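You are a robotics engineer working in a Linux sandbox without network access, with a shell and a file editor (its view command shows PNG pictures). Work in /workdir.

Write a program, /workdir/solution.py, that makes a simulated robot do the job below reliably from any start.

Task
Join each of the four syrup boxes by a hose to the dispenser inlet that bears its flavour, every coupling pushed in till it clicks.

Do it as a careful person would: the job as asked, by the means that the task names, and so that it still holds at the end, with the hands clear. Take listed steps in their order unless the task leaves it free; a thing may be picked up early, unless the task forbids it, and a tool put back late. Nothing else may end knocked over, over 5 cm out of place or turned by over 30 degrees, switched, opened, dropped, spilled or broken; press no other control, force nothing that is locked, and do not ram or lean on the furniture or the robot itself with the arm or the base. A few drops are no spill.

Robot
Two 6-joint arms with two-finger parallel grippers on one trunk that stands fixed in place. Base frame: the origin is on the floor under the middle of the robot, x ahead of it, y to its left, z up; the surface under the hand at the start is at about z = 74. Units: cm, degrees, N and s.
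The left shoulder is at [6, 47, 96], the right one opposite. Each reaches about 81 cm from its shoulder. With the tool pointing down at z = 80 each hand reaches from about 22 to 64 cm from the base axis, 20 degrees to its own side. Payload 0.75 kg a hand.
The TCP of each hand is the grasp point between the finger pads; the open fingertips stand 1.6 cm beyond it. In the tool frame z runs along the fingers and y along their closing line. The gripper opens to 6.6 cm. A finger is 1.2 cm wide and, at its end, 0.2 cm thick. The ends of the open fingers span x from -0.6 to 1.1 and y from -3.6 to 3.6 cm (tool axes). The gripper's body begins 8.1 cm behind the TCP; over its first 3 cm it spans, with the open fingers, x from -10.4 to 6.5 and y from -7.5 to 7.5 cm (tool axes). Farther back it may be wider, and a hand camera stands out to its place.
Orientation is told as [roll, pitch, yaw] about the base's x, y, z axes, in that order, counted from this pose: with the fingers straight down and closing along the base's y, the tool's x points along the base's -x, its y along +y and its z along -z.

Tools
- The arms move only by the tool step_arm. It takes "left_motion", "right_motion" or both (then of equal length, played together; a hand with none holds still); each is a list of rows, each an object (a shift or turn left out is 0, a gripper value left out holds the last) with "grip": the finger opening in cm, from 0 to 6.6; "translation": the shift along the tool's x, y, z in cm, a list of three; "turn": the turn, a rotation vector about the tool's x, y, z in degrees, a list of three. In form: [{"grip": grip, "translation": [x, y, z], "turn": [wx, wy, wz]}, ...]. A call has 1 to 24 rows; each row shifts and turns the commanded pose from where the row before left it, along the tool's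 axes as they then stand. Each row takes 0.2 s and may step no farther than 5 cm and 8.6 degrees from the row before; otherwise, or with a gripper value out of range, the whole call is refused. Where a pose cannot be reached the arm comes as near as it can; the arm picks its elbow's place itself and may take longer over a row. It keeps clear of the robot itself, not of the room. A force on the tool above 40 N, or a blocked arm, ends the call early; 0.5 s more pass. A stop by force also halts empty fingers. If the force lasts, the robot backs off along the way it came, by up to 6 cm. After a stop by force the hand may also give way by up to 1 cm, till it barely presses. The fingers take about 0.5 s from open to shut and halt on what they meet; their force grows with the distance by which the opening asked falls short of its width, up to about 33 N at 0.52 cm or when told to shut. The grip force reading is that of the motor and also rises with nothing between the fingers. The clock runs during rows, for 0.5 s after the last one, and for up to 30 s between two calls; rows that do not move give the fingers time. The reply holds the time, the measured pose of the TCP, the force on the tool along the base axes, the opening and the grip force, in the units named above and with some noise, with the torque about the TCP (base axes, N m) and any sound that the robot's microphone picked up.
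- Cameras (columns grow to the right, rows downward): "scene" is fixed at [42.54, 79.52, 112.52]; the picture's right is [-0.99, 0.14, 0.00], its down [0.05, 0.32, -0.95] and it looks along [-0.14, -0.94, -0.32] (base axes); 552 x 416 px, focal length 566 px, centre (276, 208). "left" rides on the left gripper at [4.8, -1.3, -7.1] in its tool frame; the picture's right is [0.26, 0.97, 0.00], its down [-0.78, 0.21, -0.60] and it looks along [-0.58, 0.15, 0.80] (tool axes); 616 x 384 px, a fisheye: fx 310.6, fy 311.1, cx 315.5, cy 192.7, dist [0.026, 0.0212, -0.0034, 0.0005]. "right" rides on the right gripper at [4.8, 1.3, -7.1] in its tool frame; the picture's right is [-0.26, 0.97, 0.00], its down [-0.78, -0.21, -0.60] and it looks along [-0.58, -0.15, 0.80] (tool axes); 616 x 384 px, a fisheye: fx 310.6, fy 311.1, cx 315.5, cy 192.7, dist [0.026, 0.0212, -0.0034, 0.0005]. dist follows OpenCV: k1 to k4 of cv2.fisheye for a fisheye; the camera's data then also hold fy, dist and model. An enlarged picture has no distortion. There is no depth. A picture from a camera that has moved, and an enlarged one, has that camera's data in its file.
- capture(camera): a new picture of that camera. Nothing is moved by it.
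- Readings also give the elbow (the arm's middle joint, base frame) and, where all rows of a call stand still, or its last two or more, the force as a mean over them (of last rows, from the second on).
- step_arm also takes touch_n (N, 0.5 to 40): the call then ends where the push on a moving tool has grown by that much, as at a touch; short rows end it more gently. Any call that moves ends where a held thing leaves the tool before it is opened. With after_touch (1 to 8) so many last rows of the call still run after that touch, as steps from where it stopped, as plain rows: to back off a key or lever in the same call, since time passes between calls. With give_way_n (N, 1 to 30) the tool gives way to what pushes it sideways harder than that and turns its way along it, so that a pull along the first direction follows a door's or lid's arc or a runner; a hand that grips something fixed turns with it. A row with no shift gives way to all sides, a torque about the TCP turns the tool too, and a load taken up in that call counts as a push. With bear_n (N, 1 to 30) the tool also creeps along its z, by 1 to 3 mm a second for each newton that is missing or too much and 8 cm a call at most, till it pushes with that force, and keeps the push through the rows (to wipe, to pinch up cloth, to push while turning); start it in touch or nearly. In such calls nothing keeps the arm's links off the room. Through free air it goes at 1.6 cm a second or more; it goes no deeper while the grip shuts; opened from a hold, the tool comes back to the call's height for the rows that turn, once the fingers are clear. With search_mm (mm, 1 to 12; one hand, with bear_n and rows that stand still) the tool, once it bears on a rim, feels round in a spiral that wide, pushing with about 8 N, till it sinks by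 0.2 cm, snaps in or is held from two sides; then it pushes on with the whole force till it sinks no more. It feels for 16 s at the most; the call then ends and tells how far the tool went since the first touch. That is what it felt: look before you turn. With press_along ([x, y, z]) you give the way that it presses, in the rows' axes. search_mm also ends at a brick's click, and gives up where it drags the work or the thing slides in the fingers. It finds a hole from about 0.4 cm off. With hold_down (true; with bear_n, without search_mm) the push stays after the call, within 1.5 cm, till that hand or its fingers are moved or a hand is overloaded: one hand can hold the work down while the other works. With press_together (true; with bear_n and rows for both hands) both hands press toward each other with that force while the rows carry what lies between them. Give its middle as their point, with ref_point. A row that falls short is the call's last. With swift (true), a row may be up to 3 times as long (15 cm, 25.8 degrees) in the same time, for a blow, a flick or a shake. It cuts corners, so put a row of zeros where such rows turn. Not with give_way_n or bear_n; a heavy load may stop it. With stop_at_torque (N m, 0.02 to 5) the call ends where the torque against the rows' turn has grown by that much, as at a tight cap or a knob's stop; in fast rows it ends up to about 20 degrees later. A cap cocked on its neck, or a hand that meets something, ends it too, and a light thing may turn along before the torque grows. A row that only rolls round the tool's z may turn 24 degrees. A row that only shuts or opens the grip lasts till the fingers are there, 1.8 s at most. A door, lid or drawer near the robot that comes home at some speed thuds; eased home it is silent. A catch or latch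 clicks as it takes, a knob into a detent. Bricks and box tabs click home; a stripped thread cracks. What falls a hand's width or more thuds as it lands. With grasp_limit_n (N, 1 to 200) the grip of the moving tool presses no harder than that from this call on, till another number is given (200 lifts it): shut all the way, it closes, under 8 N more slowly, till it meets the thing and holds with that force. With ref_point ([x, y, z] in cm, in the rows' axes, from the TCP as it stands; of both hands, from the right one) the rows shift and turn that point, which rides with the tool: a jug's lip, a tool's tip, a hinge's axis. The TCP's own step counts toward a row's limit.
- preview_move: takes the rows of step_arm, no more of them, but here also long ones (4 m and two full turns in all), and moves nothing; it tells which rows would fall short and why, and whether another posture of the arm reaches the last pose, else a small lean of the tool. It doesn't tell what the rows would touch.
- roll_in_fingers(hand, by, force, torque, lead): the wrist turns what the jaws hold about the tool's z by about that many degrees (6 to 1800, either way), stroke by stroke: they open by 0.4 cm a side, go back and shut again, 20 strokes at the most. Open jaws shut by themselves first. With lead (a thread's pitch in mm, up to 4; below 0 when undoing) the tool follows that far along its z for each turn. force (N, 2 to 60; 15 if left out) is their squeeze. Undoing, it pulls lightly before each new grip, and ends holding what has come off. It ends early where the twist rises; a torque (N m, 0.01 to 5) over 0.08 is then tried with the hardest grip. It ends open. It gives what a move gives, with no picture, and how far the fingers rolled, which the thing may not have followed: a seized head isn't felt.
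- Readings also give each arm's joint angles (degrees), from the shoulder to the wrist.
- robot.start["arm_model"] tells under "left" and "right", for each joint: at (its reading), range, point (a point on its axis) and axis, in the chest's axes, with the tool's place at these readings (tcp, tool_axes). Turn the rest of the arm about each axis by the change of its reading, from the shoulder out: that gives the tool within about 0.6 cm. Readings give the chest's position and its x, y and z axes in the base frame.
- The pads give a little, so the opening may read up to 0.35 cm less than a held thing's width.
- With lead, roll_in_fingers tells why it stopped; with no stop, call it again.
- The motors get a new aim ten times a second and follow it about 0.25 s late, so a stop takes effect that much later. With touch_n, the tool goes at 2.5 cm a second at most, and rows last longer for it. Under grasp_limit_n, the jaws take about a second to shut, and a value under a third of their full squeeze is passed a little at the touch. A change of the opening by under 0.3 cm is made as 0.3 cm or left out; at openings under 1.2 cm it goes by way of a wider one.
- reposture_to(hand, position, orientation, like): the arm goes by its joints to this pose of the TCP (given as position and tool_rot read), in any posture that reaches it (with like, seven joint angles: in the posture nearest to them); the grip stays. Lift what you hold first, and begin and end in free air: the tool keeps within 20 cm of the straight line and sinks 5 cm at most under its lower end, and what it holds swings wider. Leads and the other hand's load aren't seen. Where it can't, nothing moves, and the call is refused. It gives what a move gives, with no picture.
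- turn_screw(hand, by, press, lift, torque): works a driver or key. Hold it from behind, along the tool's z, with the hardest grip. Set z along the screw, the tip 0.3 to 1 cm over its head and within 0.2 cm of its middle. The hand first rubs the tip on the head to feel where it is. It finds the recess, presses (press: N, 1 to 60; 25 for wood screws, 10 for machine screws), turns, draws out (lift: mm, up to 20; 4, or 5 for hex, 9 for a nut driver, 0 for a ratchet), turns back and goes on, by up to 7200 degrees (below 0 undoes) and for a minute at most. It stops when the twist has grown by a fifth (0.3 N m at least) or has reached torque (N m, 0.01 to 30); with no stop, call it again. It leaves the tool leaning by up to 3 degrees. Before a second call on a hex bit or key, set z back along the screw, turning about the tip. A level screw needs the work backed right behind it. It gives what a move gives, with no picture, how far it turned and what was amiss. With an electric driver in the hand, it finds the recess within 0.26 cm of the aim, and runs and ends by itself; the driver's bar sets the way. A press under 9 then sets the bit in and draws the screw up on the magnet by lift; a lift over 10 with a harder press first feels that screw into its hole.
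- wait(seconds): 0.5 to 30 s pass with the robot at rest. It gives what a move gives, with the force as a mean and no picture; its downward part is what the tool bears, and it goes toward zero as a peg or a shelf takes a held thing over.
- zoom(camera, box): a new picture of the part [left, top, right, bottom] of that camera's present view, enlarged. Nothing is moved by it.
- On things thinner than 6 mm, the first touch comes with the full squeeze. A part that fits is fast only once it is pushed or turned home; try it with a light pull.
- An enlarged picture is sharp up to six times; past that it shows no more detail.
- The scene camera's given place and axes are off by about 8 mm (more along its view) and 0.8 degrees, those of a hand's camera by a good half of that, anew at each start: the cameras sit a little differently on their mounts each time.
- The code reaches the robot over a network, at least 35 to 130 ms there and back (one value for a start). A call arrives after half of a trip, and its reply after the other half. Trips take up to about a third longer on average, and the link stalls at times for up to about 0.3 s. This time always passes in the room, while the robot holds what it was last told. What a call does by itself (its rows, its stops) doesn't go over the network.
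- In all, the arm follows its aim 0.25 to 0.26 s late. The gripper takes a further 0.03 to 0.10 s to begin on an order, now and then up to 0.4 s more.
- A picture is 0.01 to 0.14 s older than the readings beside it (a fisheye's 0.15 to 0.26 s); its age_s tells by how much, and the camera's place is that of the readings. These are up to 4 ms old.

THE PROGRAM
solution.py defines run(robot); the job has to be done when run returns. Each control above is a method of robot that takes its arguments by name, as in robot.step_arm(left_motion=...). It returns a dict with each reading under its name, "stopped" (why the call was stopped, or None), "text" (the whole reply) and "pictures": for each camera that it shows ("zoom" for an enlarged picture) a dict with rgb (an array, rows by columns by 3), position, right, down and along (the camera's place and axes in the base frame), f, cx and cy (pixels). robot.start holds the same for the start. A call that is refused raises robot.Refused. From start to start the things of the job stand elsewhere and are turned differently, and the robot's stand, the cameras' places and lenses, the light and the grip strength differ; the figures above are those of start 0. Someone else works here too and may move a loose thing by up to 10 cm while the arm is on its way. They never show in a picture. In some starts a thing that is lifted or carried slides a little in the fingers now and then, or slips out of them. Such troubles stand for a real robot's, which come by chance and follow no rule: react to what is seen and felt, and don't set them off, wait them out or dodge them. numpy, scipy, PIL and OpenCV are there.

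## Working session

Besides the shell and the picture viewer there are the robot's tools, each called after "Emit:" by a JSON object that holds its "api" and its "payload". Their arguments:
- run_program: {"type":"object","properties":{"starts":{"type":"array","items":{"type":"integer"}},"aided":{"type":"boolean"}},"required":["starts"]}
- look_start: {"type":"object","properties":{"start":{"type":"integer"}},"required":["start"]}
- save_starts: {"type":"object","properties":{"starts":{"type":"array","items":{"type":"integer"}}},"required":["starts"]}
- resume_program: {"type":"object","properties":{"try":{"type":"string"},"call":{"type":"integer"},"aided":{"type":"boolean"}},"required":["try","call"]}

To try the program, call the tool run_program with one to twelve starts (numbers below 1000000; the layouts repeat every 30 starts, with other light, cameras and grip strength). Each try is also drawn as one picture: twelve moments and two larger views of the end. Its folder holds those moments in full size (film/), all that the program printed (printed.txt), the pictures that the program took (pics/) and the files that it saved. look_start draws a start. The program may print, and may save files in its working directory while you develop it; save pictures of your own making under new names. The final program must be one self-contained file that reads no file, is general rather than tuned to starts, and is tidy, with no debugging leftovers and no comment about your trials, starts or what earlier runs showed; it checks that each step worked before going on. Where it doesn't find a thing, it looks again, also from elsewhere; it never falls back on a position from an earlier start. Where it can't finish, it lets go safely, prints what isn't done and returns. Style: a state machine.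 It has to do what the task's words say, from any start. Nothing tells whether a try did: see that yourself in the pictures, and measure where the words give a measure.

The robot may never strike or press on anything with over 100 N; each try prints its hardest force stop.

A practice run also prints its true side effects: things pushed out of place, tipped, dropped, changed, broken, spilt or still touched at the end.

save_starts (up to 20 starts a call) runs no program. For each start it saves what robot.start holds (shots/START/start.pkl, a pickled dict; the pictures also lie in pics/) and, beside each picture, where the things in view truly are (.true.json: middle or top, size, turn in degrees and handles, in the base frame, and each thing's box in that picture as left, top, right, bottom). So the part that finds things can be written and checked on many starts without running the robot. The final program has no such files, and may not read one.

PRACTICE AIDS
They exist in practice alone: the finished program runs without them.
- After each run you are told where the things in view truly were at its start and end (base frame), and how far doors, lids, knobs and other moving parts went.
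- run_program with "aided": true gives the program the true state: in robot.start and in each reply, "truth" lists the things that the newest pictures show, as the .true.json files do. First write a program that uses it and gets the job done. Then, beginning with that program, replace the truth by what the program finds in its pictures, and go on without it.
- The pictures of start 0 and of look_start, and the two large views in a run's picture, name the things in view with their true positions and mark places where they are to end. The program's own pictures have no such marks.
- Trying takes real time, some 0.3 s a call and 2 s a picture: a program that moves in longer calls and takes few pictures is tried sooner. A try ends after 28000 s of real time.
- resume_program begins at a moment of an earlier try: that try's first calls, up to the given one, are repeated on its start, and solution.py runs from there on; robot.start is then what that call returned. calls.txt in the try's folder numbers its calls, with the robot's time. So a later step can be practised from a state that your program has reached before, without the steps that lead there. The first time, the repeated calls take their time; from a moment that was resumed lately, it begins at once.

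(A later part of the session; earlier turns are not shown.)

```bash
cd /workdir; cat dev/parts/a_head.py dev/parts/e_plan.py
```

```text
"""Joins each syrup box by a hose to the dispenser inlet of its flavour.

Units are cm, N and radians; places are in the base frame unless a name says otherwise.
"""
import itertools
from dataclasses import dataclass
from functools import cached_property
from typing import NamedTuple

import cv2
import numpy as np
from scipy import ndimage
from scipy.spatial.distance import cdist
from scipy.spatial.transform import Rotation

TABLE = 74.0
SOCKET_HEIGHT = TABLE + 4.2
CARRY_HEIGHT = TABLE + 15
X, Y, UP = np.eye(3)
LEVEL = X + Y


class Setback(Exception):
    """A step did not work; the job goes on from a new look at the table."""


# ------------------------------------------------------------------ geometry

def unit(v):
    return v / np.linalg.norm(v, axis=-1, keepdims=True)


def turn(rotation_vector):
    return Rotation.from_rotvec(rotation_vector).as_matrix()


def turn_vector(matrix):
    return Rotation.from_matrix(matrix).as_rotvec()


def turn_between(a, b):
    """The smallest rotation that takes the direction a to b."""
    normal = np.cross(a, b)
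    sine = np.linalg.norm(normal) + 1e-12
    return turn(normal / sine * np.arctan2(sine, a @ b))


def heading(angle):
    return np.array([np.cos(angle), np.sin(angle), 0.0])


def axes_along(axis):
    """Rows: the axis, the level direction to its left, and the one above both."""
    x, y, z = axis
    level = np.hypot(x, y) + 1e-12
    return np.array([axis, [-y / level, x / level, 0], [-z * x / level, -z * y / level, level]])


def grid(*ranges):
    return np.stack(np.meshgrid(*ranges, indexing='ij'), -1).reshape(-1, len(ranges))


class Pose(NamedTuple):
    """A place of the TCP; the columns of `axes` are the tool's axes."""
    position: np.ndarray
    axes: np.ndarray

    def shifted(self, by):
        return Pose(self.position + by, self.axes)

    def raised_to(self, height):
        return self.shifted(max(0, height - self.position[2]) * UP)

    def turned(self, rotation, pivot):
        return Pose(pivot + rotation @ (self.position - pivot), rotation @ self.axes)

    def to_base(self, points):
        return self.position + points @ self.axes.T

    def to_tool(self, points):
        return (points - self.position) @ self.axes


class Line(NamedTuple):
    """A round part: its front end, and the axis from there into the part."""
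    origin: np.ndarray
    axis: np.ndarray

    def at(self, distance):
        return self.origin + distance * self.axis

    def shifted(self, by):
        return Line(self.origin + by, self.axis)

    def to_base(self, pose):
        return Line(pose.to_base(self.origin), pose.axes @ self.axis)

    def to_tool(self, pose):
        return Line(pose.to_tool(self.origin), self.axis @ pose.axes)


def divided(start, goal, step):
    """The straight way between two poses, in equal steps of at most so many cm and 1.8 times as many degrees."""
    shift, spin = goal.position - start.position, turn_vector(start.axes.T @ goal.axes)
    count = int(max(np.linalg.norm(shift) / step, np.linalg.norm(spin) / np.radians(1.8 * step))) + 1
    return [Pose(start.position + share * shift, start.axes @ turn(share * spin)) for share in np.arange(1, count + 1) / count]


HAND_DOWN = np.diag([-1.0, 1.0, -1.0])


def hand_axes(forward, tilt, roll=0.0):
    """Tool axes for a hand that faces `forward`, leans back by `tilt` and to its right by `roll` degrees."""
    lean = turn(np.radians(roll) * X) @ turn(-np.radians(tilt) * Y)
    return axes_along(forward).T @ lean @ HAND_DOWN



# ------------------------------------------------------------------ the survey of one side of the table

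def plugged_in(socket):
    """The coupling that sits home in a socket."""
    return Line(socket.at(STEM_LENGTH), -socket.axis)


def middle_of_inlets(sockets):
    return np.mean([line.origin for (_, kind), line in sockets.items() if kind == 'inlet'], 0)


def look_over(arm, middle, attempt):
    """Pictures of the arm's side of the table, all from one spot; each attempt has another."""
    x, y, z = [(31, 19, 109), (34, 24, 108), (28, 15, 107), (28, 24, 110)][attempt % 4]
    spot, pictures = np.array([x, middle + y * arm.side, z]), []
    for pitch in np.radians([-31, -17, -3, 11, 25]):
        axes = turn(-pitch * Y) @ hand_axes(heading(np.radians(-15 * arm.side)), 0)
        arm.travel(Pose(spot - axes @ arm.camera, axes), grip=6.6)
        if not arm.calibrated:
            arm.calibrate_camera()
        pictures.append(arm.picture())
    join_views(pictures)
    return pictures


def socket_map(pictures):
    middle = pictures[0].eye[1]
    return Map(pictures, (35, middle - 46), (72, middle + 46), SOCKET_HEIGHT)


class Survey:
    """The sockets and hoses on one side of the table, from pictures that are turned by a `correction` first."""

    def __init__(self, side, pictures, correction, sockets, plugged):
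        self.side, self.pictures, self.sockets, self.keys = side, pictures, sockets, set(plugged)
        self.correction = np.eye(3)
        self.read(correction)

    def read(self, correction):
        self.correction = correction @ self.correction
        for picture in self.pictures:
            picture.axes = picture.axes @ correction.T
        self.sockets, self.seen = track_sockets(socket_map(self.pictures), self.sockets)
        self.dispenser = middle_of_inlets(self.sockets)
        middle = self.dispenser + [-15, 18 * self.side, 0]
        self.map = HoseMap(self.pictures, middle - [27, 42, 0], middle + [27, 42, 0])
        self.edge, self.traced = self.table_edge(), {}
        self.plugged = {key: plugged_in(self.sockets[key]) for key in self.keys}
        self.obstacles = Obstacles(self.sockets, self.plugged)
        self.map.mark_taken([self.half_from(key) for key in self.keys if self.is_joined(key[0]) and self.in_view(key)])
        self.loose = [coupling for coupling in self.map.couplings(0.42) if self.is_loose(coupling)]
        self.plain = [(coupling, self.certainty(coupling)) for coupling in self.own() if self.certainty(coupling) > 0]

    def amend(self, surveyed, found):
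        """Turns the pictures so that a point lies where the hand has found it."""
        self.read(turn_between(unit(surveyed - self.map.eye), unit(np.r_[found[:2], surveyed[2]] - self.map.eye)))

    def is_joined(self, flavour):
        return {(flavour, 'box'), (flavour, 'inlet')} <= self.keys

    def in_view(self, key):
        return abs(self.sockets[key].origin - self.map.eye)[1] < 32

    def half_from(self, key):
        """The half of a joined hose that leaves this socket. The two halves form a V."""
        ends = np.array([self.plugged[key[0], kind].at(COUPLING_LENGTH) for kind in ('box', 'inlet')])
        bend = ends.mean(0) - np.sqrt(max(0, HOSE_LENGTH ** 2 - np.linalg.norm(ends[0] - ends[1]) ** 2)) / 2 * X
        fronts = self.map.trace(self.plugged[key], HOSE_LENGTH // 2 + 1)
        return path_through(fronts, np.argmin(fronts[-1].costs + 0.05 * ((fronts[-1].points - bend) ** 2 @ LEVEL)))

    def table_edge(self):
        """How far ahead of the robot the table begins."""
        colour = self.map.log - self.map.log[..., 1:2] * [1, 0.85, 1]
        table = np.median(colour[np.abs(self.map.points[..., 0] - self.dispenser[0] + 12) < 8], 0)
        share = (np.linalg.norm(colour - table, axis=2) < 0.15).mean(0)
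        return self.map.points[0, np.argmax(share > 0.35), 0]

    def is_loose(self, coupling, beside=None):
        """Whether something that looks like a coupling lies on the table and is none of the plugged ones.

        It may lie right under the plugged one that is named `beside`.
        """
        middle = coupling.at(COUPLING.middle)
        for other in self.plugged.values():
            along, aside, _ = axes_along(other.axis) @ (middle - self.map.image_of(other.at(COUPLING.middle)))
            in_line = abs(along) < 5 and abs(aside) < 2 and abs(coupling.axis @ other.axis) > 0.8
            if other is not beside and (in_line or np.hypot(along, aside) < 1.5):
                return False
        if self.certainty(coupling) == 0 and self.map.share(self.map.taken, coupling) > 0.6:
            return False
        return self.edge - 2 < middle[0] < self.dispenser[0] + 4

    def empty_sockets(self):
        """The sockets that should hold a coupling but plainly do not."""
        def bare(coupling):
            cells = self.map.image_of(coupling.at(COUPLING.middle)) + grid([-0.5, 0, 0.5], [-0.5, 0, 0.5], [0])[None]
            return self.map.value(self.map.white + ~self.map.clear, cells).max() < 0.15
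        return {key for key in self.seen & self.keys if abs(self.sockets[key].origin - self.map.eye)[1] < 24 and bare(self.plugged[key])}

    def certainty(self, coupling):
        """From 0 for what may as well be a crossing of hoses, to 1 for what surely is a coupling."""
        return np.clip((self.map.score(coupling) - 0.6) / 0.3, 0, 1)

    def own(self, hint=None):
        """The likeliest loose couplings that belong to this side, which those do that are near the hint."""
        alone = sum(self.outward(self.sockets[key].origin) < 0 for key in self.keys if key[1] == 'box') >= 2
        return [coupling for coupling in self.loose if self.outward(coupling.at(8)) > 0
                or (alone and self.certainty(coupling) > 0.3) or (hint and distance(hint.place, coupling) < 7)][:12]

    def hoses_from(self, coupling):
        key = coupling.origin.tobytes()
        if key not in self.traced:
            self.traced[key] = [hose for hose in self.map.follow(coupling, self.edge)
                                if self.is_loose(hose.end, coupling) or hose.path[-1, 0] < self.edge]
        return list(self.traced[key])

    def exposure(self, places):
        """How far places lie within the strip where a coupling may slip off the table or out of the hands' reach."""
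        return np.maximum(0, max(self.edge + 6, Arm.TRUNK_FRONT + 11) - places[..., 0])

    def outward(self, points):
        """How far points lie out from the middle of the dispenser, toward this side."""
        return self.side * (points[..., 1] - self.dispenser[1])

    def unlikeness(self, coupling):
        return UNLIKENESS * (1 - self.map.score(coupling))

    def first_ends(self, spare_hose):
        """The hoses whose ends may go to a box, the best first.

        Of two hoses the front one goes first, since the rear one's other end would be pushed off the table. Of a hose's
        ends the one goes first from which it will curve toward the inlets without a loop.
        """
        ends = []
        for coupling in self.own():
            stub = untraced(coupling)
            hose = min(self.hoses_from(coupling) + [stub._replace(path=stub.path[::-1])], key=lambda hose: hose.cost)
            steps = np.diff(hose.path, axis=0)
            curve = self.side * np.cross(steps[:-1], steps[1:])[:, 2].sum()
            cost = (1 - 0.7 * self.certainty(coupling)) * (hose.cost + self.unlikeness(coupling)) + 4 * np.clip(1 - curve, 0, 2)
            cost += spare_hose * max(0, self.dispenser[0] - 8 - coupling.origin[0])
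            ends.append(Hose(hose.end, hose.path[::-1], coupling, cost))
        return best_for_each_end(ends)[:4]

    def left_over(self, *used):
        """What it costs to leave the other plain couplings of this side unaccounted for."""
        return 12 * sum(certainty for coupling, certainty in self.plain if not any(same_coupling(coupling, end) for end in used))

    def second_hoses(self, hose):
        """The ways that another, loose hose may run besides this one."""
        return [way.dearer(self.unlikeness(way.start) + 0.5 * (cdist(way.path, hose.path).min(1) < 0.6).sum()
                           + self.left_over(hose.end, way.start, way.end))
                for coupling in self.own() for way in self.hoses_from(coupling)
                if not (same_coupling(way.start, hose.end) or same_coupling(way.end, hose.end))]

    def far_ends(self, key, hint, spare_hose):
        """The ways that the hose may run that is plugged in here, the likeliest first.

        A way costs what it costs by itself, plus the best account of the couplings that are then left over.
        """
        ends = []
        for hose in self.hoses_from(self.plugged[key]) + [untraced(end).dearer(self.unlikeness(end)) for end in self.own(hint)]:
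            accounts = [way.cost for way in self.second_hoses(hose)] if spare_hose else []
            hose = hose.dearer(min(accounts + [UNTRACED * spare_hose + self.left_over(hose.end)]))
            hose = hose._replace(end=next((coupling for coupling in self.loose if same_coupling(coupling, hose.end)), hose.end))
            ends.append(hose.dearer(-hint.weight * np.exp(-(distance(hint.place, hose.end) / 6) ** 2) if hint else 0))
        return best_for_each_end(ends)


def best_for_each_end(hoses):
    hoses = sorted(hoses, key=lambda hose: hose.cost)
    return [hose for i, hose in enumerate(hoses) if not any(same_coupling(hose.end, other.end) for other in hoses[:i])]


class Hint(NamedTuple):
    """Where the free end of a hose was last known to lie, and how much that counts."""
    place: Line
    weight: float


def distance(a, b):
    """How far two couplings lie apart."""
    return np.linalg.norm((a.at(COUPLING.middle) - b.at(COUPLING.middle))[:2])


# ------------------------------------------------------------------ room for the hand

def hand_points(opening):
    """Points all over the hand and between its fingers, in the tool's axes."""
    fingers = [(x, side * (opening / 2 + y), z) for share in np.linspace(0, 1, 9) for side in (1, 0, -1)
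               for x, y, z in [(-0.2 - 2.1 * share, 0.2 + 2.8 * share, 1.67 - 7.2 * share),
                               (0.8 + 1.9 * share, 0.2 + 2.8 * share, 1.67 - 7.2 * share)]]
    return np.concatenate([fingers, HAND_BODY])


class Obstacles:
    """The boxes, the dispenser, the sockets and the plugged hoses' ends, as upright blocks along the sockets' axes."""
    # From, to (along the axis), half the width, and the height of the top above the table.
    SPOUT, PLUG = (0, SOCKET_LENGTH, 1.4, 5.7), (STEM_LENGTH - COUPLING_LENGTH - 5, 0, 0.9, 5.1)
    BODIES = {'box': [(SOCKET_LENGTH, 24, 5.5, 11.5)], 'inlet': [(SOCKET_LENGTH, 24, 4, 8.5), (7, 24, 4, 30)]}

    def __init__(self, sockets, plugged):
        blocks = [(key, size) for key in sockets for size in [self.SPOUT] + self.BODIES[key[1]] + [self.PLUG] * (key in plugged)]
        self.spouts = [key if size is self.SPOUT else None for key, size in blocks]
        self.first, self.last, self.half_width, self.top = np.array([size for _, size in blocks]).T
        self.frames = np.array([axes_along(sockets[key].axis)[:2] for key, _ in blocks])
        self.origins = np.array([sockets[key].origin for key, _ in blocks])

    def clearance(self, points, but=None):
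        """The least distance of the points from the blocks; the spout `but` does not count."""
        along, aside = np.einsum('pbk,bik->ipb', points[:, None] - self.origins, self.frames)
        beyond = np.array([np.maximum(self.first - along, along - self.last), np.abs(aside) - self.half_width,
                           points[:, 2:] - TABLE - self.top])
        distances = np.linalg.norm(np.maximum(beyond, 0), axis=0) + np.minimum(beyond.max(0), 0)
        return distances[:, [but is None or key != but for key in self.spouts]].min()

    def hand_clearance(self, pose, opening, but=None):
        return self.clearance(pose.to_base(hand_points(opening)), but)


# ------------------------------------------------------------------ planning

class Grasp(NamedTuple):
    """How the fingers take a lying coupling: `place` cm from its tip, facing its tip or else `backward`.

    A stretch of hose is taken like a coupling that would lie in its place.
    """
    place: float = 3.3
    tilt: float = 25
    roll: float = 0
    opening: float = 3.4
    backward: bool = False
    on_hose: bool = False

    def upward(self, coupling):
        return -hand_axes(coupling.axis if self.backward else -coupling.axis, 0, self.roll)[:, 2]

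    def pose(self, coupling):
        """Where the TCP is when the lower fingertip just reaches the surface that the coupling lies on."""
        tilt, roll = np.radians([self.tilt, self.roll])
        height = 1.67 * np.cos(tilt) + 0.3 * np.sin(tilt) + 0.5 * abs(np.sin(tilt))
        height += ((self.opening / 2 + 0.2) * abs(np.sin(roll)) - 0.9) / np.cos(roll)
        return Pose(coupling.at(self.place) + height * self.upward(coupling),
                    hand_axes(coupling.axis if self.backward else -coupling.axis, self.tilt, self.roll))

    def clutter(self, area, coupling):
        """How white the map is where the fingertips come down."""
        ahead = 0.012 * self.tilt * (1 if self.backward else -1)
        length, inner = (1.8, 0.95) if self.on_hose else (0.8, 1.45)
        lengths, widths = np.linspace(-length, length, 5) + self.place + ahead, np.linspace(inner, self.opening / 2 + 0.6, 4)
        zones = [coupling.origin + grid(lengths, side * widths, [0]) @ axes_along(coupling.axis) for side in (1, -1)]
        # Fingers that are hardly open wedge themselves in beside the coupling.
        return area.value(area.white, np.array(zones)).mean(1).sum() * (3 if self.on_hose else 0.5 if self.opening < 2.3 else 1)

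    def awkwardness(self):
        if self.on_hose:
            return self.tilt / 20 + (self.roll / 8) ** 2 + 3.4 - self.opening
        return (2 * abs(self.place - 3.3) ** 0.5 + abs(self.tilt - 25) / 15 + (self.roll / 11) ** 2
                + 2.5 * (3.4 - self.opening) + 2 * self.backward)


ROLLS = (0, 10, -10, 18, -18)
PLUGGING_GRASPS = [Grasp(*values) for values in itertools.product((3.3, 2.9, 3.9), (25, 35), ROLLS, (3.4, 2.7, 2.2))]
SHIFTING_GRASPS = [Grasp(*values) for values in itertools.product((3.3, 2.2, 4.1), (25, 0), ROLLS, (3.4, 2.7, 2.2), (False, True))]
SHIFTING_GRASPS += [Grasp(3.3, tilt, roll, 2.5) for tilt in (25, 0) for roll in (27, -27)]
TUGGING_GRASPS = [Grasp(3.1, *values, True) for values in itertools.product((0, 20), (0, 10, -10), (3, 2.2), (False, True))]
TWIST, TUG_HEIGHT, DRAG_HEIGHT, DRAG_OUT, DRAG_AHEAD, DRAG_SLANT = 8, 2.5, 5, 57, 10, 15


def backed_off(pose, distance):
    return pose.shifted(pose.axes @ [0.2 * distance, 0, -distance])


def best_grasp(arm, survey, coupling, grasps, failures):
    """The cost and the best of these grasps, or None; those like one that has failed here cost more."""
    failed = [grasp for place, grasp in failures if distance(place, coupling) < 3]
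    costs = [grasp.awkwardness() + 10 * grasp.clutter(survey.map, coupling)
             + sum(3 + 2 * (grasp.place == other.place) + 2 * (grasp.opening == other.opening) for other in failed) for grasp in grasps]
    best = None
    for cost, grasp in sorted(zip(costs, grasps)):
        if best and cost > best[0]:
            break
        pose = grasp.pose(coupling)
        poses = [pose, backed_off(pose, 5), backed_off(pose, 5).raised_to(CARRY_HEIGHT)]
        if all(arm.reaches(each, spare=1.5) for each in poses):
            clearance = min(survey.obstacles.hand_clearance(each, grasp.opening) for each in poses)
            cost += 2 * max(0, 2 - clearance) ** 2
            if clearance > 0.4 and (best is None or cost < best[0]):
                best = cost, grasp
    return best


def tilt_of(held):
    """By how many degrees the hand leans back when the coupling that it holds is level."""
    return np.degrees(np.arctan2(-held.axis[2], held.axis[0]))


def plugging_pose(held, socket, gap, roll):
    """The pose that puts the tip of a coupling, held as given, `gap` before a socket."""
    axes = hand_axes(socket.axis, tilt_of(held), roll)
    axes = turn_between(axes @ -held.axis, socket.axis) @ axes
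    return Pose(socket.at(-gap) - axes @ held.origin, axes)


def plugging_roll(arm, survey, key, socket, held, spare):
    """The cost and the best roll of the hand for plugging, or None. `socket` is where the arm will find the socket."""
    options = []
    for roll in np.arange(-20, 36, 2.5) * -arm.side:
        twists = [plugging_pose(held, socket, -STEM_LENGTH - 0.4, roll + twist) for twist in (TWIST, -TWIST)]
        if all(arm.reaches(pose, spare) for pose in twists + [plugging_pose(held, socket, 5, roll)]):
            surveyed = [plugging_pose(held, survey.sockets[key], -STEM_LENGTH, roll + twist) for twist in (TWIST, -TWIST)]
            clearance = min(survey.obstacles.hand_clearance(pose, 2.2, but=key) for pose in surveyed)
            stretch = max(map(arm.stretch, twists))
            cost = (roll / 18) ** 2 + 2 * max(0, 1.5 - clearance) ** 2 + 0.1 * max(0, stretch + 4 - arm.REACH) ** 2
            options += [(cost, roll)] * int(clearance > 0.3 * spare - 0.3)
    return min(options, default=None)


def nominal_hold(tilt):
    coupling = Line(np.zeros(3), -X)
    return coupling.to_tool(Grasp(tilt=tilt).pose(coupling))


def resting_places(survey, taker, spare, before, anchor):
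    """Where a coupling may be laid down, the best first and with the cost of each: in the open, away from where it
    lay `before`, and where `taker` reaches it with some to `spare`.

    A hose that is let go takes the shape of a V. Its ends point away from the V's bend, which should stay on the table.
    `anchor` is the coupling at the far end of the hose, if that is plugged in.
    """
    leg = 0.48 * HOSE_LENGTH
    rears = grid(np.arange(survey.edge + 5, survey.dispenser[0] - 10, 1.2),
                 survey.dispenser[1] + survey.side * np.arange(-18, 50, 1.2), [TABLE + 0.9])
    start = (before if anchor is None else anchor).at(COUPLING_LENGTH) * LEVEL + (TABLE + 0.9) * UP
    bends = start + leg * unit((before if anchor is None else anchor).axis * LEVEL)
    for _ in range(30):
        bends = bends if anchor is None else start + leg * unit(bends - start)
        bends = rears + leg * unit(bends - rears)
    axes = unit(bends - rears)
    middles = rears - (COUPLING_LENGTH - COUPLING.middle) * axes
    costs = 1.2 * survey.map.crowding(middles, axes) + 0.3 * np.maximum(0, survey.edge - bends[:, 0]) ** 2
    costs += 0.1 * np.abs(np.linalg.norm((middles - before.at(COUPLING.middle)) * LEVEL, axis=1) - 8)
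    costs += 2 * survey.exposure(middles - X)
    if anchor is not None:
        costs += np.maximum(0, np.linalg.norm(rears - start, axis=1) - 1.6 * leg) ** 2
    # A coupling that is let go swings a little; the hand may lean toward its shoulder.
    wrists = [[middles + along * swung + aside * np.cross(UP, swung) + above * UP
               for roll in (15, -15) for along, aside, above in [Grasp(roll=roll).pose(lying(0 * X, X)).to_base(taker.wrist) - TABLE * UP]]
              for swung in (axes @ turn(swing * UP) for swing in np.radians([-15, 15]))]
    stretches = np.linalg.norm(wrists - taker.shoulder, axis=3).min(1).max(0)
    costs += 0.3 * np.maximum(0, stretches + spare - taker.REACH) ** 2
    return [(costs[i], lying(middles[i], axes[i])) for i in np.argsort(costs)]


def can_lay(arm, survey, pose):
    return (arm.stretch(pose) < arm.REACH and all(arm.reaches(each, spare=1) for each in (pose, pose.raised_to(CARRY_HEIGHT + 2)))
            and survey.obstacles.hand_clearance(pose, 3.4) > 2.5)


def can_take_again(survey, place):
    return survey.obstacles.hand_clearance(Grasp().pose(place), 3.4) > 2.5


def best_laying(arm, survey, grasp, places):
    """The best of these places where the arm can lay down a coupling that it holds so, and the hand's pose there."""
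    for cost, place in places:
        for roll in ROLLS if can_take_again(survey, place) else ():
            pose = grasp._replace(roll=roll, opening=2.7).pose(place)
            if can_lay(arm, survey, pose):
                note('  rest', cost, place, roll)
                return place, pose
    raise Setback('there is no place to lay the coupling down')


class Tug(NamedTuple):
    """A pull on a stretch of hose along a `way` of poses; the `hint` tells where that should bring a coupling that is sought."""
    cost: float
    arm: Arm
    stretch: Line
    grasp: Grasp
    way: list
    hint: Hint = None


def holds_on(path, indices, arm, survey, failures):
    """Yields where along a path, on which stretch, with which grasp and at what cost the arm can take hold of a hose."""
    for i, backward in itertools.product(indices, (False, True)):
        stretch, area = lying(path[i], unit(path[i - 2] - path[i + 2])), survey.map
        if path[i, 0] > survey.edge + 1 and area.share(area.white, stretch) > 0.5 and area.share(area.taken, stretch) < 0.2:
            found = best_grasp(arm, survey, stretch, [grasp for grasp in TUGGING_GRASPS if grasp.backward == backward], failures)
            if found is not None:
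                yield i, stretch, found[1], found[0]


def is_passable(arm, survey, poses):
    """Whether the hand can go from pose to pose without touching anything or spinning round."""
    return (all(arm.reaches(pose, spare=1) for pose in poses[1:])
            and np.abs(np.diff([arm.solve(pose) for pose in poses], axis=0)).max() < 2.4
            and min(survey.obstacles.hand_clearance(pose, 1) for pair in zip(poses, poses[1:]) for pose in arm.route(*pair)) > 0.4)


def fetches(hose, arm, survey, places, anchor, failures):
    """Yields ways to take a hose near its end, draw that out from under whatever hinders, and lay it at one of the places."""
    path = hose.path
    for i, stretch, grasp, cost in holds_on(path, range(len(path) - 3, 20, -2), arm, survey, failures):
        start, free = grasp.pose(stretch), len(path) - i
        level, behind = grasp._replace(roll=0), COUPLING_LENGTH - COUPLING.middle + min(free, FETCH_BEHIND)
        for place_cost, place in places[:200:2]:
            end = level.pose(place.shifted(behind * place.axis))
            if not (can_lay(arm, survey, end) and can_take_again(survey, place)):
                continue
            height = min(4 + 0.7 * free, 20)
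            way = [start.shifted(2 * stretch.axis + 4 * UP), end.shifted(height * UP - 0.3 * behind * place.axis), end.shifted(0.5 * UP)]
            tether = 0 if anchor is None else max(np.linalg.norm(pose.position - anchor.at(COUPLING_LENGTH)) for pose in way[1:])
            if tether < 0.88 * i and is_passable(arm, survey, [start] + way):
                yield Tug(hose.cost + cost + place_cost + 0.3 * free, arm, stretch, grasp, way, Hint(place, 3))
                break
FETCH_BEHIND = 14


def drags(hose, others, arm, survey, failures):
    """Yields ways to drag a loose hose out past the plugged ones, bend first, so that it lies as a U with its ends inward.

    The fingers take a leg of the U, since they would flatten the bend, and keep away from the `others`, which are points.
    """
    path, inward = hose.path * LEVEL, -survey.side * Y
    apex = np.linalg.norm(path - (path[0] + path[-1]) / 2, axis=1).argmax()
    legs = inward @ turn(np.radians(-DRAG_SLANT) * survey.side * UP)
    rotation = turn_between(unit(path.mean(0) - path[apex]), legs)
    goal = np.array([max(survey.edge + DRAG_AHEAD, Arm.TRUNK_FRONT + 12), survey.dispenser[1], 0]) - DRAG_OUT * inward
    for i, stretch, grasp, cost in holds_on(path, range(3, len(path) - 3, 2), arm, survey, failures):
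        for ahead in range(0, 12, 3):
            start = grasp.pose(stretch)
            end = start.turned(rotation, path[apex]).shifted(goal + ahead * X - path[apex])
            way = [start.shifted(TUG_HEIGHT * UP), end.shifted(8 * legs + DRAG_HEIGHT * UP), end.shifted(-2 * legs + DRAG_HEIGHT * UP),
                   end.shifted(0.5 * UP)]
            if can_lay(arm, survey, end) and is_passable(arm, survey, [start] + way):
                cost += 0.4 * abs(abs(i - apex) - 8) + 0.5 * ahead + 0.5 * max(0, 22 - survey.outward(path[i]))
                cost += 2 * max(0, 4 - np.linalg.norm(others * LEVEL - path[i], axis=1).min(initial=4))
                yield Tug(cost, arm, stretch, grasp, way)
                break


def cheapest(plans):
    return min(plans, key=lambda plan: plan[0], default=None)
```

```bash
cd /workdir; cat dev/parts/f_hand.py dev/parts/g_job.py
```

```text
# ------------------------------------------------------------------ handling a coupling

def hover(arm, goal, **options):
    """Goes to a pose by way of the height at which the hand clears the boxes."""
    above = goal.raised_to(CARRY_HEIGHT + 2)
    arm.follow(arm.route(arm.aim, above if arm.reaches(above) else goal) + [goal], **options)


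def look_from_above(arm, survey, coupling, grasp):
    """How far off the survey this arm finds a coupling, when it looks from just above it."""
    middle, forward = coupling.at(COUPLING.middle), coupling.axis if grasp.backward else -coupling.axis
    for tilt, roll in sorted(itertools.product((0, 12, 25, 35), (0, 12, -12, 24, -24)), key=np.linalg.norm):
        axes = hand_axes(forward, tilt, roll)
        pose = Pose(middle - axes @ (arm.camera + [-8, 0, 22]), axes).raised_to(CARRY_HEIGHT + 1)
        if arm.reaches(pose, spare=1) and survey.obstacles.hand_clearance(pose, 6.6) > 2.5:
            break
    else:
        pose = backed_off(grasp.pose(coupling), 5).raised_to(CARRY_HEIGHT)
    hover(arm, pose, grip=6.6)
    area = HoseMap([arm.picture()], middle - 10, middle + 10)
    offset, likeness = area.offset_from(survey.map, middle)
    note('  above', tilt, roll, offset, likeness)
    keep('above', area, coupling, offset)
    if likeness < 0.4:
        raise Setback('the hoses no longer lie as they did')
    return offset


class Covered(Setback):
    """A close look does not show a coupling in the open."""


def see_coupling(arm, guess, roughly):
    """A lying coupling, from a close look at where it is guessed to be, `roughly` or by an earlier look."""
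    middle, level = guess.at(COUPLING.middle), unit(guess.axis * LEVEL)
    picture = arm.close_up(arm.picture(), middle, 5 if roughly else 4)
    flat, steep = (axes_near(level, (-12, -6, 0, 6, 12), pitches) for pitches in [(-12, -6, 0, 5, 10, 15), (-18, -8, 0, 12, 20, 28)])
    for sideways, deep, axes in [(1.8, 1.5, flat), (2.8, 2, steep)] if roughly else [(0.6, 0.5, [guess.axis]), (0.8, 1.5, flat)]:
        found, share = locate(picture, COUPLING, guess, shifts_in_view(picture, middle, sideways, deep), axes)
        note('  lying', found.origin - guess.origin, found.axis, share)
        if share > 0.62 and found.at(COUPLING.middle)[2] < middle[2] + 2.3:
            return found
    raise Covered('the coupling does not lie open where it was')


def see_stretch(arm, guess, roughly):
    """Likewise a stretch of hose."""
    middle, left = guess.at(COUPLING.middle), axes_along(guess.axis)[1]
    area = HoseMap([arm.picture()], middle - 8, middle + 8)
    options = [lying(middle + aside * left, axis) for axis in axes_near(guess.axis, range(-12, 13, 4))
               for aside in np.linspace(-1, 1, 41) * (2 if roughly else 0.8)]
    found = max(options, key=lambda stretch: area.share(area.white, stretch) - 0.1 * distance(stretch, guess))
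    note('  stretch', found.at(3.1) - middle, area.share(area.white, found))
    keep('above', area, found, 0)
    if area.share(area.white, found) < 0.5:
        raise Setback('the hose does not lie where it was')
    return found


def approach(arm, survey, coupling, grasp):
    """Brings the open fingers over a surveyed coupling; returns that as the hand finds it."""
    coupling = coupling.shifted(look_from_above(arm, survey, coupling, grasp))
    hover(arm, backed_off(grasp.pose(coupling), 5.5), grip=4.2)
    return (see_stretch if grasp.on_hose else see_coupling)(arm, coupling, roughly=True)


def descend(arm, goal, upward, lowest):
    """Lowers the fingers in short steps until they touch something or are down; returns their height above the goal."""
    for _ in range(20):
        height = (arm.pose.position - goal.position) @ upward
        note('   down', arm.pose.position - goal.position, arm.force)
        if arm.force @ upward > 7:
            arm.follow([arm.aim.shifted(0.25 * upward)])
            break
        if height < lowest + 0.2:
            break
        arm.correct(goal.shifted(max(lowest, height - (0.55 if height > 0.6 else 0.25)) * upward))
    return height


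def take(arm, coupling, grasp):
    """Grips a lying coupling from just above it; returns how it lies in the tool's axes."""
    arm.correct(backed_off(grasp.pose(coupling), 3.2))
    coupling = (see_stretch if grasp.on_hose else see_coupling)(arm, coupling, roughly=False)
    goal, upward = grasp.pose(coupling), grasp.upward(coupling)
    arm.correct(goal.shifted(2.4 * upward), grip=grasp.opening)
    # A hose is so thin that the fingertips have to touch the table.
    if descend(arm, goal, upward, -1.2 if grasp.on_hose else 0) > 0.75:
        raise Setback('a finger has come down on something')
    arm.grip(0, grasp_limit_n=15 if grasp.on_hose else 200)
    note('  opening', arm.opening)
    check_grip(arm, grasp)
    return coupling.to_tool(arm.pose)


def lift(arm, held, grasp):
    lifted = arm.aim.shifted(2 * UP)
    back = 2 * held.to_base(arm.pose).axis + UP
    arm.follow([lifted, lifted.shifted(back), backed_off(lifted, 5).raised_to(CARRY_HEIGHT)], step=2.5)
    check_grip(arm, grasp)


def pull(arm, tug):
    """Draws a gently gripped hose along, step by step. A hose that comes taut pries at the fingers; then the hand goes back."""
    offset = arm.aim.position - tug.grasp.pose(tug.stretch).position
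    arm.follow([arm.aim.shifted(UP)], grasp_limit_n=GENTLE)
    note('  squeeze', arm.squeeze, arm.opening)
    poses, squeeze = [arm.aim], arm.squeeze
    for pose in tug.way:
        poses += arm.route(poses[-1], pose.shifted(offset))
    steps = [poses[0]]
    for pose in poses[1:]:
        steps += divided(steps[-1], pose, 0.5)
    steps = steps[::-4][::-1]
    for count, step in enumerate(steps):
        way = unit(step.position - arm.aim.position + 1e-9)
        arm.follow([step], step=2.5)
        note('   down', arm.squeeze, arm.force @ way, arm.opening)
        if arm.squeeze > squeeze + 7 or arm.force @ way < -16:
            arm.follow(steps[count::-1][:6], step=2.5)
            raise Setback('the hose is caught')
        check_grip(arm, tug.grasp)
GENTLE = 3


def check_grip(arm, grasp):
    least, most = (0.25, 1.2) if grasp.on_hose else (1.45, 2.0)
    if not least < arm.opening < most:
        raise Setback('the fingers do not hold what they should')


def lay_down(arm, goal):
    hover(arm, goal.shifted(3 * UP), step=3)
    arm.correct(goal.shifted(1.5 * UP))
    arm.correct(goal.shifted(0.3 * UP))
    note('  laid', arm.pose.position - goal.position)


def let_go(arm):
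    """Opens the fingers a little and draws them off upward."""
    arm.aim = arm.aim if np.linalg.norm(arm.aim.position - arm.pose.position) < 5 else arm.pose
    arm.grip(np.clip(arm.opening, 3.0, 6.6), grasp_limit_n=200)
    if arm.aim.position[2] < CARRY_HEIGHT:
        clear = backed_off(arm.aim, 5)
        arm.follow([clear, clear.raised_to(CARRY_HEIGHT + 2)], step=2.5)


def see_held(arm, picture, held):
    """The coupling between the fingers, in the tool's axes; where it is not to be made out, it stays as it was `held`."""
    guess = held.to_base(arm.pose)
    coupling, share = refine(picture, COUPLING, guess)
    if share < 0.65:
        shifts = grid(np.arange(-1.4, 1.41, 0.1), np.arange(-0.4, 0.41, 0.1), np.arange(-0.9, 0.91, 0.15))
        pitched = [turn(np.radians(pitch) * arm.pose.axes[:, 1]) @ guess.axis for pitch in range(-30, 31, 5)]
        coupling, share = max((coupling, share), locate(picture, COUPLING, guess, shifts @ axes_along(guess.axis), pitched),
                              key=lambda fit: fit[1])
    coupling = coupling.to_tool(arm.pose)
    note('  held', coupling, share)
    between_fingers = abs(coupling.at(COUPLING.middle)[1]) < 0.35 and abs(coupling.axis[1]) < 0.2
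    return coupling if share > LEAST_SHARE and between_fingers else held


def fingertip_view(arm, overview):
    return arm.close_up(overview, overview.eye + 10 * overview.ray((320, 175)), 3.8)


def search_socket(arm, overview, flavour, guess):
    """The socket of this flavour near the guess, as the overview shows it, or None."""
    middle = guess.at(SOCKET.middle)
    spots = overview.point(np.reshape(colour_spots(overview, flavour, overview.pixels_per_cm(middle), 0.06), (-1, 2)), middle[2])
    for spot in sorted(spots, key=lambda spot: np.linalg.norm(spot - middle))[:2]:
        if np.linalg.norm(spot - middle) < 13:
            socket = fit_socket(arm.close_up(overview, spot, 3.5), flavour, spot, guess.axis, (-16, -8, 0, 8, 16), 2.5)
            note('  spot', spot - middle, socket)
            if socket is not None:
                return socket
    return None


def find_socket(arm, held, flavour, guess, roll):
    """Carries the coupling to above the socket and looks for it; returns the hold and the socket as seen from there."""
    axes = plugging_pose(held, guess, 0, roll).axes
    for sight in ((-4.5, -7, 20), (-4.5, 7, 20), (-10, -9, 24), (-2, 9, 24)):
        pose = Pose(guess.origin - axes @ (arm.camera + np.multiply(sight, [1, -arm.side, 1])), axes).raised_to(CARRY_HEIGHT)
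        if arm.reaches(pose):
            arm.travel(pose, step=3.5)
            overview = arm.picture()
            socket = search_socket(arm, overview, flavour, guess)
            if socket is not None:
                return see_held(arm, fingertip_view(arm, overview), held), socket
    raise Setback('the socket is not to be seen')


class Plugging:
    """Leads a held coupling into a socket by sight, and presses it home."""

    def __init__(self, arm, held, socket, flavour, roll):
        self.arm, self.held, self.socket, self.roll = arm, held, socket, roll
        front = self.pose(4.5)
        arm.travel(front.shifted(front.axes @ [0, -1.2 * arm.side, 0] + 0.7 * UP), step=3)
        self.overview, middle = arm.picture(), socket.at(SOCKET.middle)
        self.socket = fit_socket(arm.close_up(self.overview, middle, 3.5), flavour, middle, socket.axis, range(-10, 11, 5), 1.5)
        if self.socket is None:
            raise Setback('the socket is lost from sight')
        self.lags, self.twist = {}, 0

    def pose(self, gap, twist=0):
        return plugging_pose(self.held, self.socket, gap, self.roll + twist)

    def tip(self):
        """How deep the tip is in the socket, and how far off its axis."""
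        depth, *aside = axes_along(self.socket.axis) @ (self.arm.pose.to_base(self.held.origin) - self.socket.origin)
        return depth, np.linalg.norm(aside)

    def measure(self, settled):
        """Fits the coupling and, unless that hides it, the socket anew in one picture; a `settled` socket keeps its axis."""
        picture = fingertip_view(self.arm, self.overview)
        self.held = see_held(self.arm, picture, self.held)
        coupling = self.held.to_base(self.arm.pose)
        options = dict(fixed_axis=settled, covered=lambda points: COUPLING.hides(coupling, picture.eye, points))
        fit = refine(picture, SOCKET, self.socket, **options)
        if 0 < fit[1] < 0.7:
            shifts = shifts_in_view(picture, self.socket.at(SOCKET.middle), 0.8, 0.5)
            axes = axes_near(self.socket.axis, (0,) if settled else (-5, 0, 5))
            fit = max(fit, locate(picture, SOCKET, self.socket, shifts, axes, **options), key=lambda fit: fit[1])
        if fit[1] > LEAST_SHARE:
            self.socket = fit[0]
        note('  socket', *fit, 'tip', *self.tip(), np.degrees(axes_along(self.socket.axis) @ -coupling.axis)[1:])

    def rehearse(self):
        """Twists to and fro in free air, to learn how the joints lag either way."""
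        for twist in (-TWIST, TWIST, -TWIST):
            self.arm.follow([self.pose(3, twist)], step=3)
            self.lags[twist] = self.arm.lag()
        self.arm.follow([self.pose(3)], step=3)

    def line_up(self):
        for gap in (2.4, 1.7, 1.1, 0.5, 0.35, 0.25):
            self.arm.correct(self.pose(gap))
            self.measure(settled=gap < 1.5)
            if gap < 1 and self.tip()[1] < 0.1:
                return

    def enter(self):
        """Pushes straight on from before the mouth; returns whether the tip has gone in."""
        arm = self.arm
        arm.correct(self.pose(0.05))
        lag, axis = arm.lag(), self.socket.axis
        for force in (3, 6, 9, 12, 15, 18):
            pose = self.pose(-np.clip(self.tip()[0] + 0.15, 0, STEM_LENGTH))
            arm.follow([arm.pressing(pose, lag, force * axis, self.socket.origin)], step=3)
            note('   straight', force, *self.tip(), np.array(arm.reply[arm.name + '_force']))
            if self.tip()[0] > 0.7 or self.tip()[1] > 0.5:
                break
        self.measure(settled=True)
        return self.tip()[0] > 0.3 and self.tip()[1] < 0.25

    def strokes(self, forces):
        """Presses with these forces in turn while twisting to and fro, which eases the seal; yields after each stroke."""
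        arm = self.arm
        for force, twist in itertools.product(forces, (TWIST, -TWIST, TWIST, -TWIST)):
            gap = -min(self.tip()[0], STEM_LENGTH + 0.3)
            arm.follow([arm.pressing(self.pose(gap, angle), self.lags[twist], force * self.socket.axis, self.socket.origin)
                        for angle in np.linspace(self.twist, twist, 5)], step=3)
            self.twist = twist
            note('   stroke', force, twist, *self.tip(), np.array(arm.reply[arm.name + '_force']), arm.clicks)
            yield

    def ease_off(self):
        arm = self.arm
        arm.follow([arm.pressing(arm.pose, np.mean(list(self.lags.values()), 0), np.zeros(3), self.socket.origin)], step=3)

    def press_home(self):
        """Returns whether the coupling has clicked home; if not, it is out of the socket again."""
        clicks = self.arm.clicks
        if self.enter() and self.arm.clicks == clicks:
            for _ in self.strokes((12, 14, 16, 18, 20, 22, 24)):
                if self.arm.clicks > clicks or self.tip()[1] > 0.7:
                    break
        if self.arm.clicks > clicks:
            self.ease_off()
            return True
        self.draw_out()
        return False

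    def draw_out(self):
        if self.tip()[0] > 0.3 and not any(self.tip()[0] < 0 for _ in self.strokes((-6, -10, -14, -17, -20))):
            self.ease_off()
            raise Stuck('the coupling neither clicks nor comes out')
        self.arm.follow([self.pose(1.5, self.twist), self.pose(3)], step=2)
        self.twist = 0


class Stuck(Setback):
    """The coupling sits in a socket, so the hand must not carry it off."""


# ------------------------------------------------------------------ the job

DRAGS_BETWEEN, ASIDE = 1, 7
class Job:
    """A state machine: each state is a method that returns the next one.

    A hose goes to its box first and is then traced from there to its other end, which goes to the inlet.
    A coupling that no one hand can both pick and plug is first laid down where one can.
    """
    MOST_ROUNDS = 45

    def __init__(self, robot):
        self.robot = robot
        self.arms = {arm.side: arm for arm in (Arm(robot, 'left'), Arm(robot, 'right'))}
        self.corrections = {side: np.eye(3) for side in self.arms}
        self.sockets, self.side_of, self.order, self.plugged = {}, {}, [], set()
        self.rounds = self.attempt = 0
        self.arm = self.taker = self.survey = self.target = self.hint = None
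        self.coupling = self.grasp = self.held = self.socket = self.roll = self.after_pick = self.tug = None
        self.start_afresh()

    def start_afresh(self):
        """Forgets what went wrong with the last target."""
        self.failed_grasps, self.phantoms, self.covered, self.failed_ways = [], [], [], []
        self.shifts, self.drags, self.doubts, self.doubtful = 0, 0, 0, False

    def run(self):
        state = self.find_the_sockets
        while state is not None:
            note(f'[{max(a.reply["time"] for a in self.arms.values()):.0f}]', state.__name__)
            try:
                state = state()
            except (Setback, self.robot.Refused) as trouble:
                note('SETBACK', state.__name__, trouble)
                self.attempt += 1
                state = self.recover(state, trouble)

    def recover(self, failed, trouble):
        """The state that follows on a setback."""
        if failed in (self.go_to_coupling, self.pick):
            self.failed_grasps.append((self.coupling, self.grasp))
        if isinstance(trouble, Covered):
            self.covered.append(self.coupling)
        if failed in (self.carry, self.insert):
            self.failed_ways.append((self.arm, self.grasp.tilt))
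            if self.arm.opening > 0.3 and not isinstance(trouble, Stuck):
                return self.put_down
        if failed == self.release:
            return self.look if self.order else self.find_the_sockets
        return None if failed == self.finish else self.release

    def use(self, arm):
        """Makes this the working arm, with the other out of its way."""
        if arm is not self.arm:
            other = self.arms[-arm.side]
            other.travel(Pose(np.array([30, 42 * other.side, 104]), hand_axes(X, 0)))
            self.arm = arm

    def survey_side(self, side):
        self.use(self.arms[side])
        pictures = look_over(self.arm, middle_of_inlets(self.sockets)[1], self.attempt)
        keep('survey', pictures, self, side)
        self.survey = Survey(side, pictures, self.corrections[side], self.sockets, self.plugged)
        self.sockets = self.survey.sockets

    def amend(self, surveyed, found):
        """Lets what the hand has found from nearby correct this survey and the later ones of its side."""
        self.survey.amend(surveyed, found)
        self.corrections[self.survey.side], self.sockets = self.survey.correction, self.survey.sockets

    @property
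    def anchor(self):
        """The socket that holds the other end of the hose for the target, or None."""
        return next((key for key in self.plugged if key[0] == self.target[0]), None)

    @property
    def spare_hose(self):
        """Whether a loose hose lies on the target's side besides the one for the target."""
        begun = {flavour for flavour, _ in self.plugged} | {self.target[0]}
        return any(side == self.survey.side and flavour not in begun for flavour, side in self.side_of.items())

    def best_drag(self, hoses):
        """How to drag the second hose of a side out of the first one's way; None if that is not needed or possible."""
        survey, others = self.survey, np.zeros((0, 3))
        if self.drags >= 3 or bool(self.anchor) != self.spare_hose:
            return None
        if self.anchor:
            others, hoses = hoses[0].path, sorted(survey.second_hoses(hoses[0]), key=lambda hose: hose.cost)
            hoses = [hose for hose in hoses[:1] if hose.cost < UNTRACED and self.drags < DRAGS_BETWEEN]
        traced = [hose for hose in hoses if len(hose.path) > 0.7 * HOSE_LENGTH]
        if not traced or survey.outward(traced[0].path).min() > 25:
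            return None
        return cheapest(drags(traced[0], others, self.arms[survey.side], survey, self.failed_grasps))

    def best_fetch(self, hoses):
        """How to bring the end of the likeliest hose that allows it into the open; None if none does."""
        survey, anchor = self.survey, self.survey.plugged.get(self.anchor)
        for hose in [hose for hose in hoses[:3] if hose.cost < hoses[0].cost + 8 or not self.anchor]:
            places = self.places_for(hose.end)
            fetch = cheapest(fetch for arm in self.arms.values()
                             for fetch in fetches(hose, arm, survey, places, anchor, self.failed_grasps))
            if fetch is not None:
                return fetch
        return None

    def places_for(self, coupling):
        return resting_places(self.survey, self.taker, min(2 * self.shifts + 3, 8), coupling, self.survey.plugged.get(self.anchor))

    def candidates(self):
        """The hoses whose ends may serve for the target, the best first."""
        survey, spare_hose = self.survey, self.spare_hose
        hoses = survey.far_ends(self.anchor, self.hint, spare_hose) if self.anchor else survey.first_ends(spare_hose)
        hoses = [hose.dearer(8 * (1 - survey.certainty(hose.end)) * sum(distance(hose.end, place) < 3 for place in self.phantoms))
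                 for hose in hoses]
        hoses.sort(key=lambda hose: hose.cost)
        note('  ends', *[f'{hose.cost:.1f}@{hose.end.at(3)[:2]}' for hose in hoses[:4]])
        keep('ends', self, hoses)
        rivals = [hose for hose in hoses[1:] if hose.cost < hoses[0].cost + 4
                  and (distance(hose.end, hoses[0].end) > 7 or survey.certainty(hose.end) > 0)]
        self.doubtful = bool(self.anchor and spare_hose and self.doubts < 3 and rivals)
        return hoses

    # ---- states

    def find_the_sockets(self):
        self.rounds += 1
        if self.rounds > 4:
            return self.finish
        found = {}
        for side, arm in self.arms.items():
            self.use(arm)
            found[side] = find_sockets(socket_map(look_over(arm, 0, self.attempt)))
        both = [key for key in found[1] if key in found[-1] and key[1] == 'inlet']
        offset = np.median([found[1][key].origin - found[-1][key].origin for key in both], 0)
        middle = middle_of_inlets({**found[1], **found[-1]})[1]
        for key in itertools.product(FLAVOURS, ('box', 'inlet')):
            lines = [(side, sockets[key].shifted(-side * offset / 2)) for side, sockets in found.items() if key in sockets]
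            if not lines:
                raise Setback(f'the {key[0]} {key[1]} is not to be seen')
            side, self.sockets[key] = max(lines, key=lambda item: item[0] * (item[1].origin[1] - middle))
        return self.settle_the_order

    def settle_the_order(self):
        middle = middle_of_inlets(self.sockets)[1]
        aside = {flavour: self.sockets[flavour, 'box'].origin[1] - middle for flavour in FLAVOURS}
        self.side_of = {flavour: int(np.sign(aside[flavour])) for flavour in FLAVOURS}
        # The inner boxes come first, and of each pair the one whose hose has to change hands, while there is room for that.
        by_distance = sorted(FLAVOURS, key=lambda flavour: abs(aside[flavour]))
        flavours = sorted(FLAVOURS, key=lambda flavour: (flavour in by_distance[2:], aside[flavour] * (middle + 2) > 0, abs(aside[flavour])))
        self.order = list(itertools.product(flavours, ('box', 'inlet')))
        return self.look

    def look(self):
        self.rounds += 1
        self.target = next((key for key in self.order if key not in self.plugged), None)
        if self.target is None or self.rounds > self.MOST_ROUNDS:
            return self.finish
        self.survey_side(self.side_of[self.target[0]])
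        if self.survey.empty_sockets():
            note('EMPTY', self.survey.empty_sockets())
            self.plugged -= self.survey.empty_sockets()
            return self.look
        return self.choose

    def choose(self):
        """Settles which hand takes which coupling how, and whether that goes to the socket or to another place first."""
        survey, hoses = self.survey, self.candidates()
        self.tug = self.best_drag(hoses) if hoses else None
        if self.tug is not None:
            self.drags += 1
            return self.settle_on(self.tug.arm, self.tug.stretch, self.tug.grasp, self.draw_free)
        self.doubts += self.doubtful
        if self.doubtful and self.doubts == 1:
            raise Setback('it is not clear which coupling ends the hose')
        plugging = {(arm, tilt): plugging_roll(arm, survey, self.target, self.sockets[self.target], nominal_hold(tilt), 1)
                    for arm in self.arms.values() for tilt in (25, 35)}
        plugging = {way: found[0] + 2 * self.failed_ways.count(way) for way, found in plugging.items() if found is not None}
        note('  target', self.target, {(a.name, t): round(c, 1) for (a, t), c in plugging.items()})
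        if not plugging or not hoses:
            raise Setback('no coupling is to be seen' if plugging else 'no hand reaches the socket')
        self.taker, least = min(plugging, key=plugging.get)[0], min(plugging.values())
        ways = [(cost - least, arm, [grasp for grasp in PLUGGING_GRASPS if grasp.tilt == tilt], self.carry)
                for (arm, tilt), cost in plugging.items() if not self.doubtful]
        ways += [(8 if arm is self.taker else 10, arm, SHIFTING_GRASPS, self.put_down) for arm in self.arms.values()]
        plans = []
        for hose, (cost, arm, grasps, then) in itertools.product(hoses[:1] if self.anchor else hoses, ways):
            found = best_grasp(arm, survey, hose.end, grasps, self.failed_grasps)
            if found is not None:
                cost += 20 * sum(distance(hose.end, place) < 3 or survey.certainty(hose.end) < 0.4 for place in self.covered)
                plans.append((hose.cost + cost + found[0], arm, hose.end, found[1], then))
        best = cheapest(plans)
        if best is None or best[0] > hoses[0].cost + 20:
            self.tug = self.best_fetch(hoses)
            if self.tug is not None and (best is None or self.tug.cost + 14 < best[0]):
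                return self.settle_on(self.tug.arm, self.tug.stretch, self.tug.grasp, self.draw_free)
        if best is None:
            raise Setback('no coupling can be grasped')
        return self.settle_on(*best[1:])

    def settle_on(self, arm, coupling, grasp, after_pick):
        self.coupling, self.grasp, self.after_pick = coupling, grasp, after_pick
        note('  plan', 0.0, arm.name, self.coupling, self.grasp, self.after_pick.__name__, 'doubtful' * int(self.doubtful))
        keep('plan', self, arm)
        self.use(arm)
        return self.go_to_coupling

    def go_to_coupling(self):
        found = approach(self.arm, self.survey, self.coupling, self.grasp)
        if not self.grasp.on_hose:
            if not self.anchor:
                hoses = self.survey.hoses_from(self.coupling)
                self.hint = Hint(hoses[0].end.shifted(found.origin - self.coupling.origin), 4) if hoses else None
            self.amend(self.coupling.at(COUPLING.middle), found.at(COUPLING.middle))
        self.coupling = found
        return self.pick

    def pick(self):
        self.held = take(self.arm, self.coupling, self.grasp)
        if not self.grasp.on_hose:
            lift(self.arm, self.held, self.grasp)
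        return self.after_pick

    def draw_free(self):
        """Tugs at the hose. The next look tells what that has done; a further tug will take hold elsewhere."""
        self.failed_grasps.append((self.coupling, self.grasp))
        self.phantoms, self.covered, self.hint = self.phantoms + self.covered, [], self.tug.hint or self.hint
        pull(self.arm, self.tug)
        return self.release

    def carry(self):
        """Brings the coupling to above the socket, and finds the socket and the roll of the hand for it."""
        arm, (flavour, kind), guess = self.arm, self.target, self.sockets[self.target]
        way = plugging_roll(arm, self.survey, self.target, guess, nominal_hold(self.grasp.tilt), 0)
        if way is None:
            raise Setback('the socket is out of reach')
        arm.renew_aim()
        self.held, self.socket = find_socket(arm, self.held, flavour, guess, way[1])
        check_grip(arm, self.grasp)
        note('  guess', self.socket.origin - guess.origin)
        if kind == 'inlet':
            self.amend(guess.origin, self.socket.origin)
        else:
            self.sockets[self.target] = Line(np.r_[self.socket.origin[:2], SOCKET_HEIGHT], unit(self.socket.axis * LEVEL))
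        way = plugging_roll(arm, self.survey, self.target, self.socket, self.held, 0)
        note('  roll', way, 'place', -self.held.origin @ self.held.axis, 'tilt', tilt_of(self.held))
        if way is None or -self.held.origin @ self.held.axis < 2.45 or tilt_of(self.held) > 45:
            raise Setback('the coupling cannot be plugged in as it lies in the fingers')
        self.roll = way[1]
        if kind == 'box' and not self.spare_hose:
            # The hose's other end hangs under the hand; it is set down aside, where it will stay clear of the plug.
            aside = plugging_pose(self.held, self.socket, 5.5, self.roll).shifted(UP - ASIDE * self.survey.side * Y)
            if arm.reaches(aside) and self.survey.obstacles.hand_clearance(aside, 2) > 1:
                arm.travel(aside, step=3)
        return self.insert

    def insert(self):
        plugging = Plugging(self.arm, self.held, self.socket, self.target[0], self.roll)
        plugging.rehearse()
        for _ in range(3):
            plugging.line_up()
            if plugging.press_home():
                self.plugged.add(self.target)
                self.start_afresh()
                note('PLUGGED', self.target)
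                return self.release
        raise Setback('the coupling does not click')

    def put_down(self):
        arm, survey = self.arm, self.survey
        if arm.pose.position[2] < CARRY_HEIGHT - 3:
            back = arm.aim.shifted(3 * self.held.to_base(arm.aim).axis)
            arm.follow([back, back.raised_to(CARRY_HEIGHT)], step=2)
        place, pose = best_laying(arm, survey, self.grasp, self.places_for(self.coupling))
        self.hint, self.shifts = Hint(place, 0 if self.doubtful else 20), self.shifts + 1
        lay_down(arm, pose)
        return self.release

    def release(self):
        let_go(self.arm)
        return self.look if self.order else self.find_the_sockets

    def finish(self):
        for side in self.arms:
            self.use(self.arms[side])
        keep('final', self)
        for flavour, kind in itertools.product(FLAVOURS, ('box', 'inlet')):
            if (flavour, kind) not in self.plugged:
                print(f'Not done: no coupling has clicked into the {flavour} {kind}.')


def run(robot):
    Job(robot).run()
```

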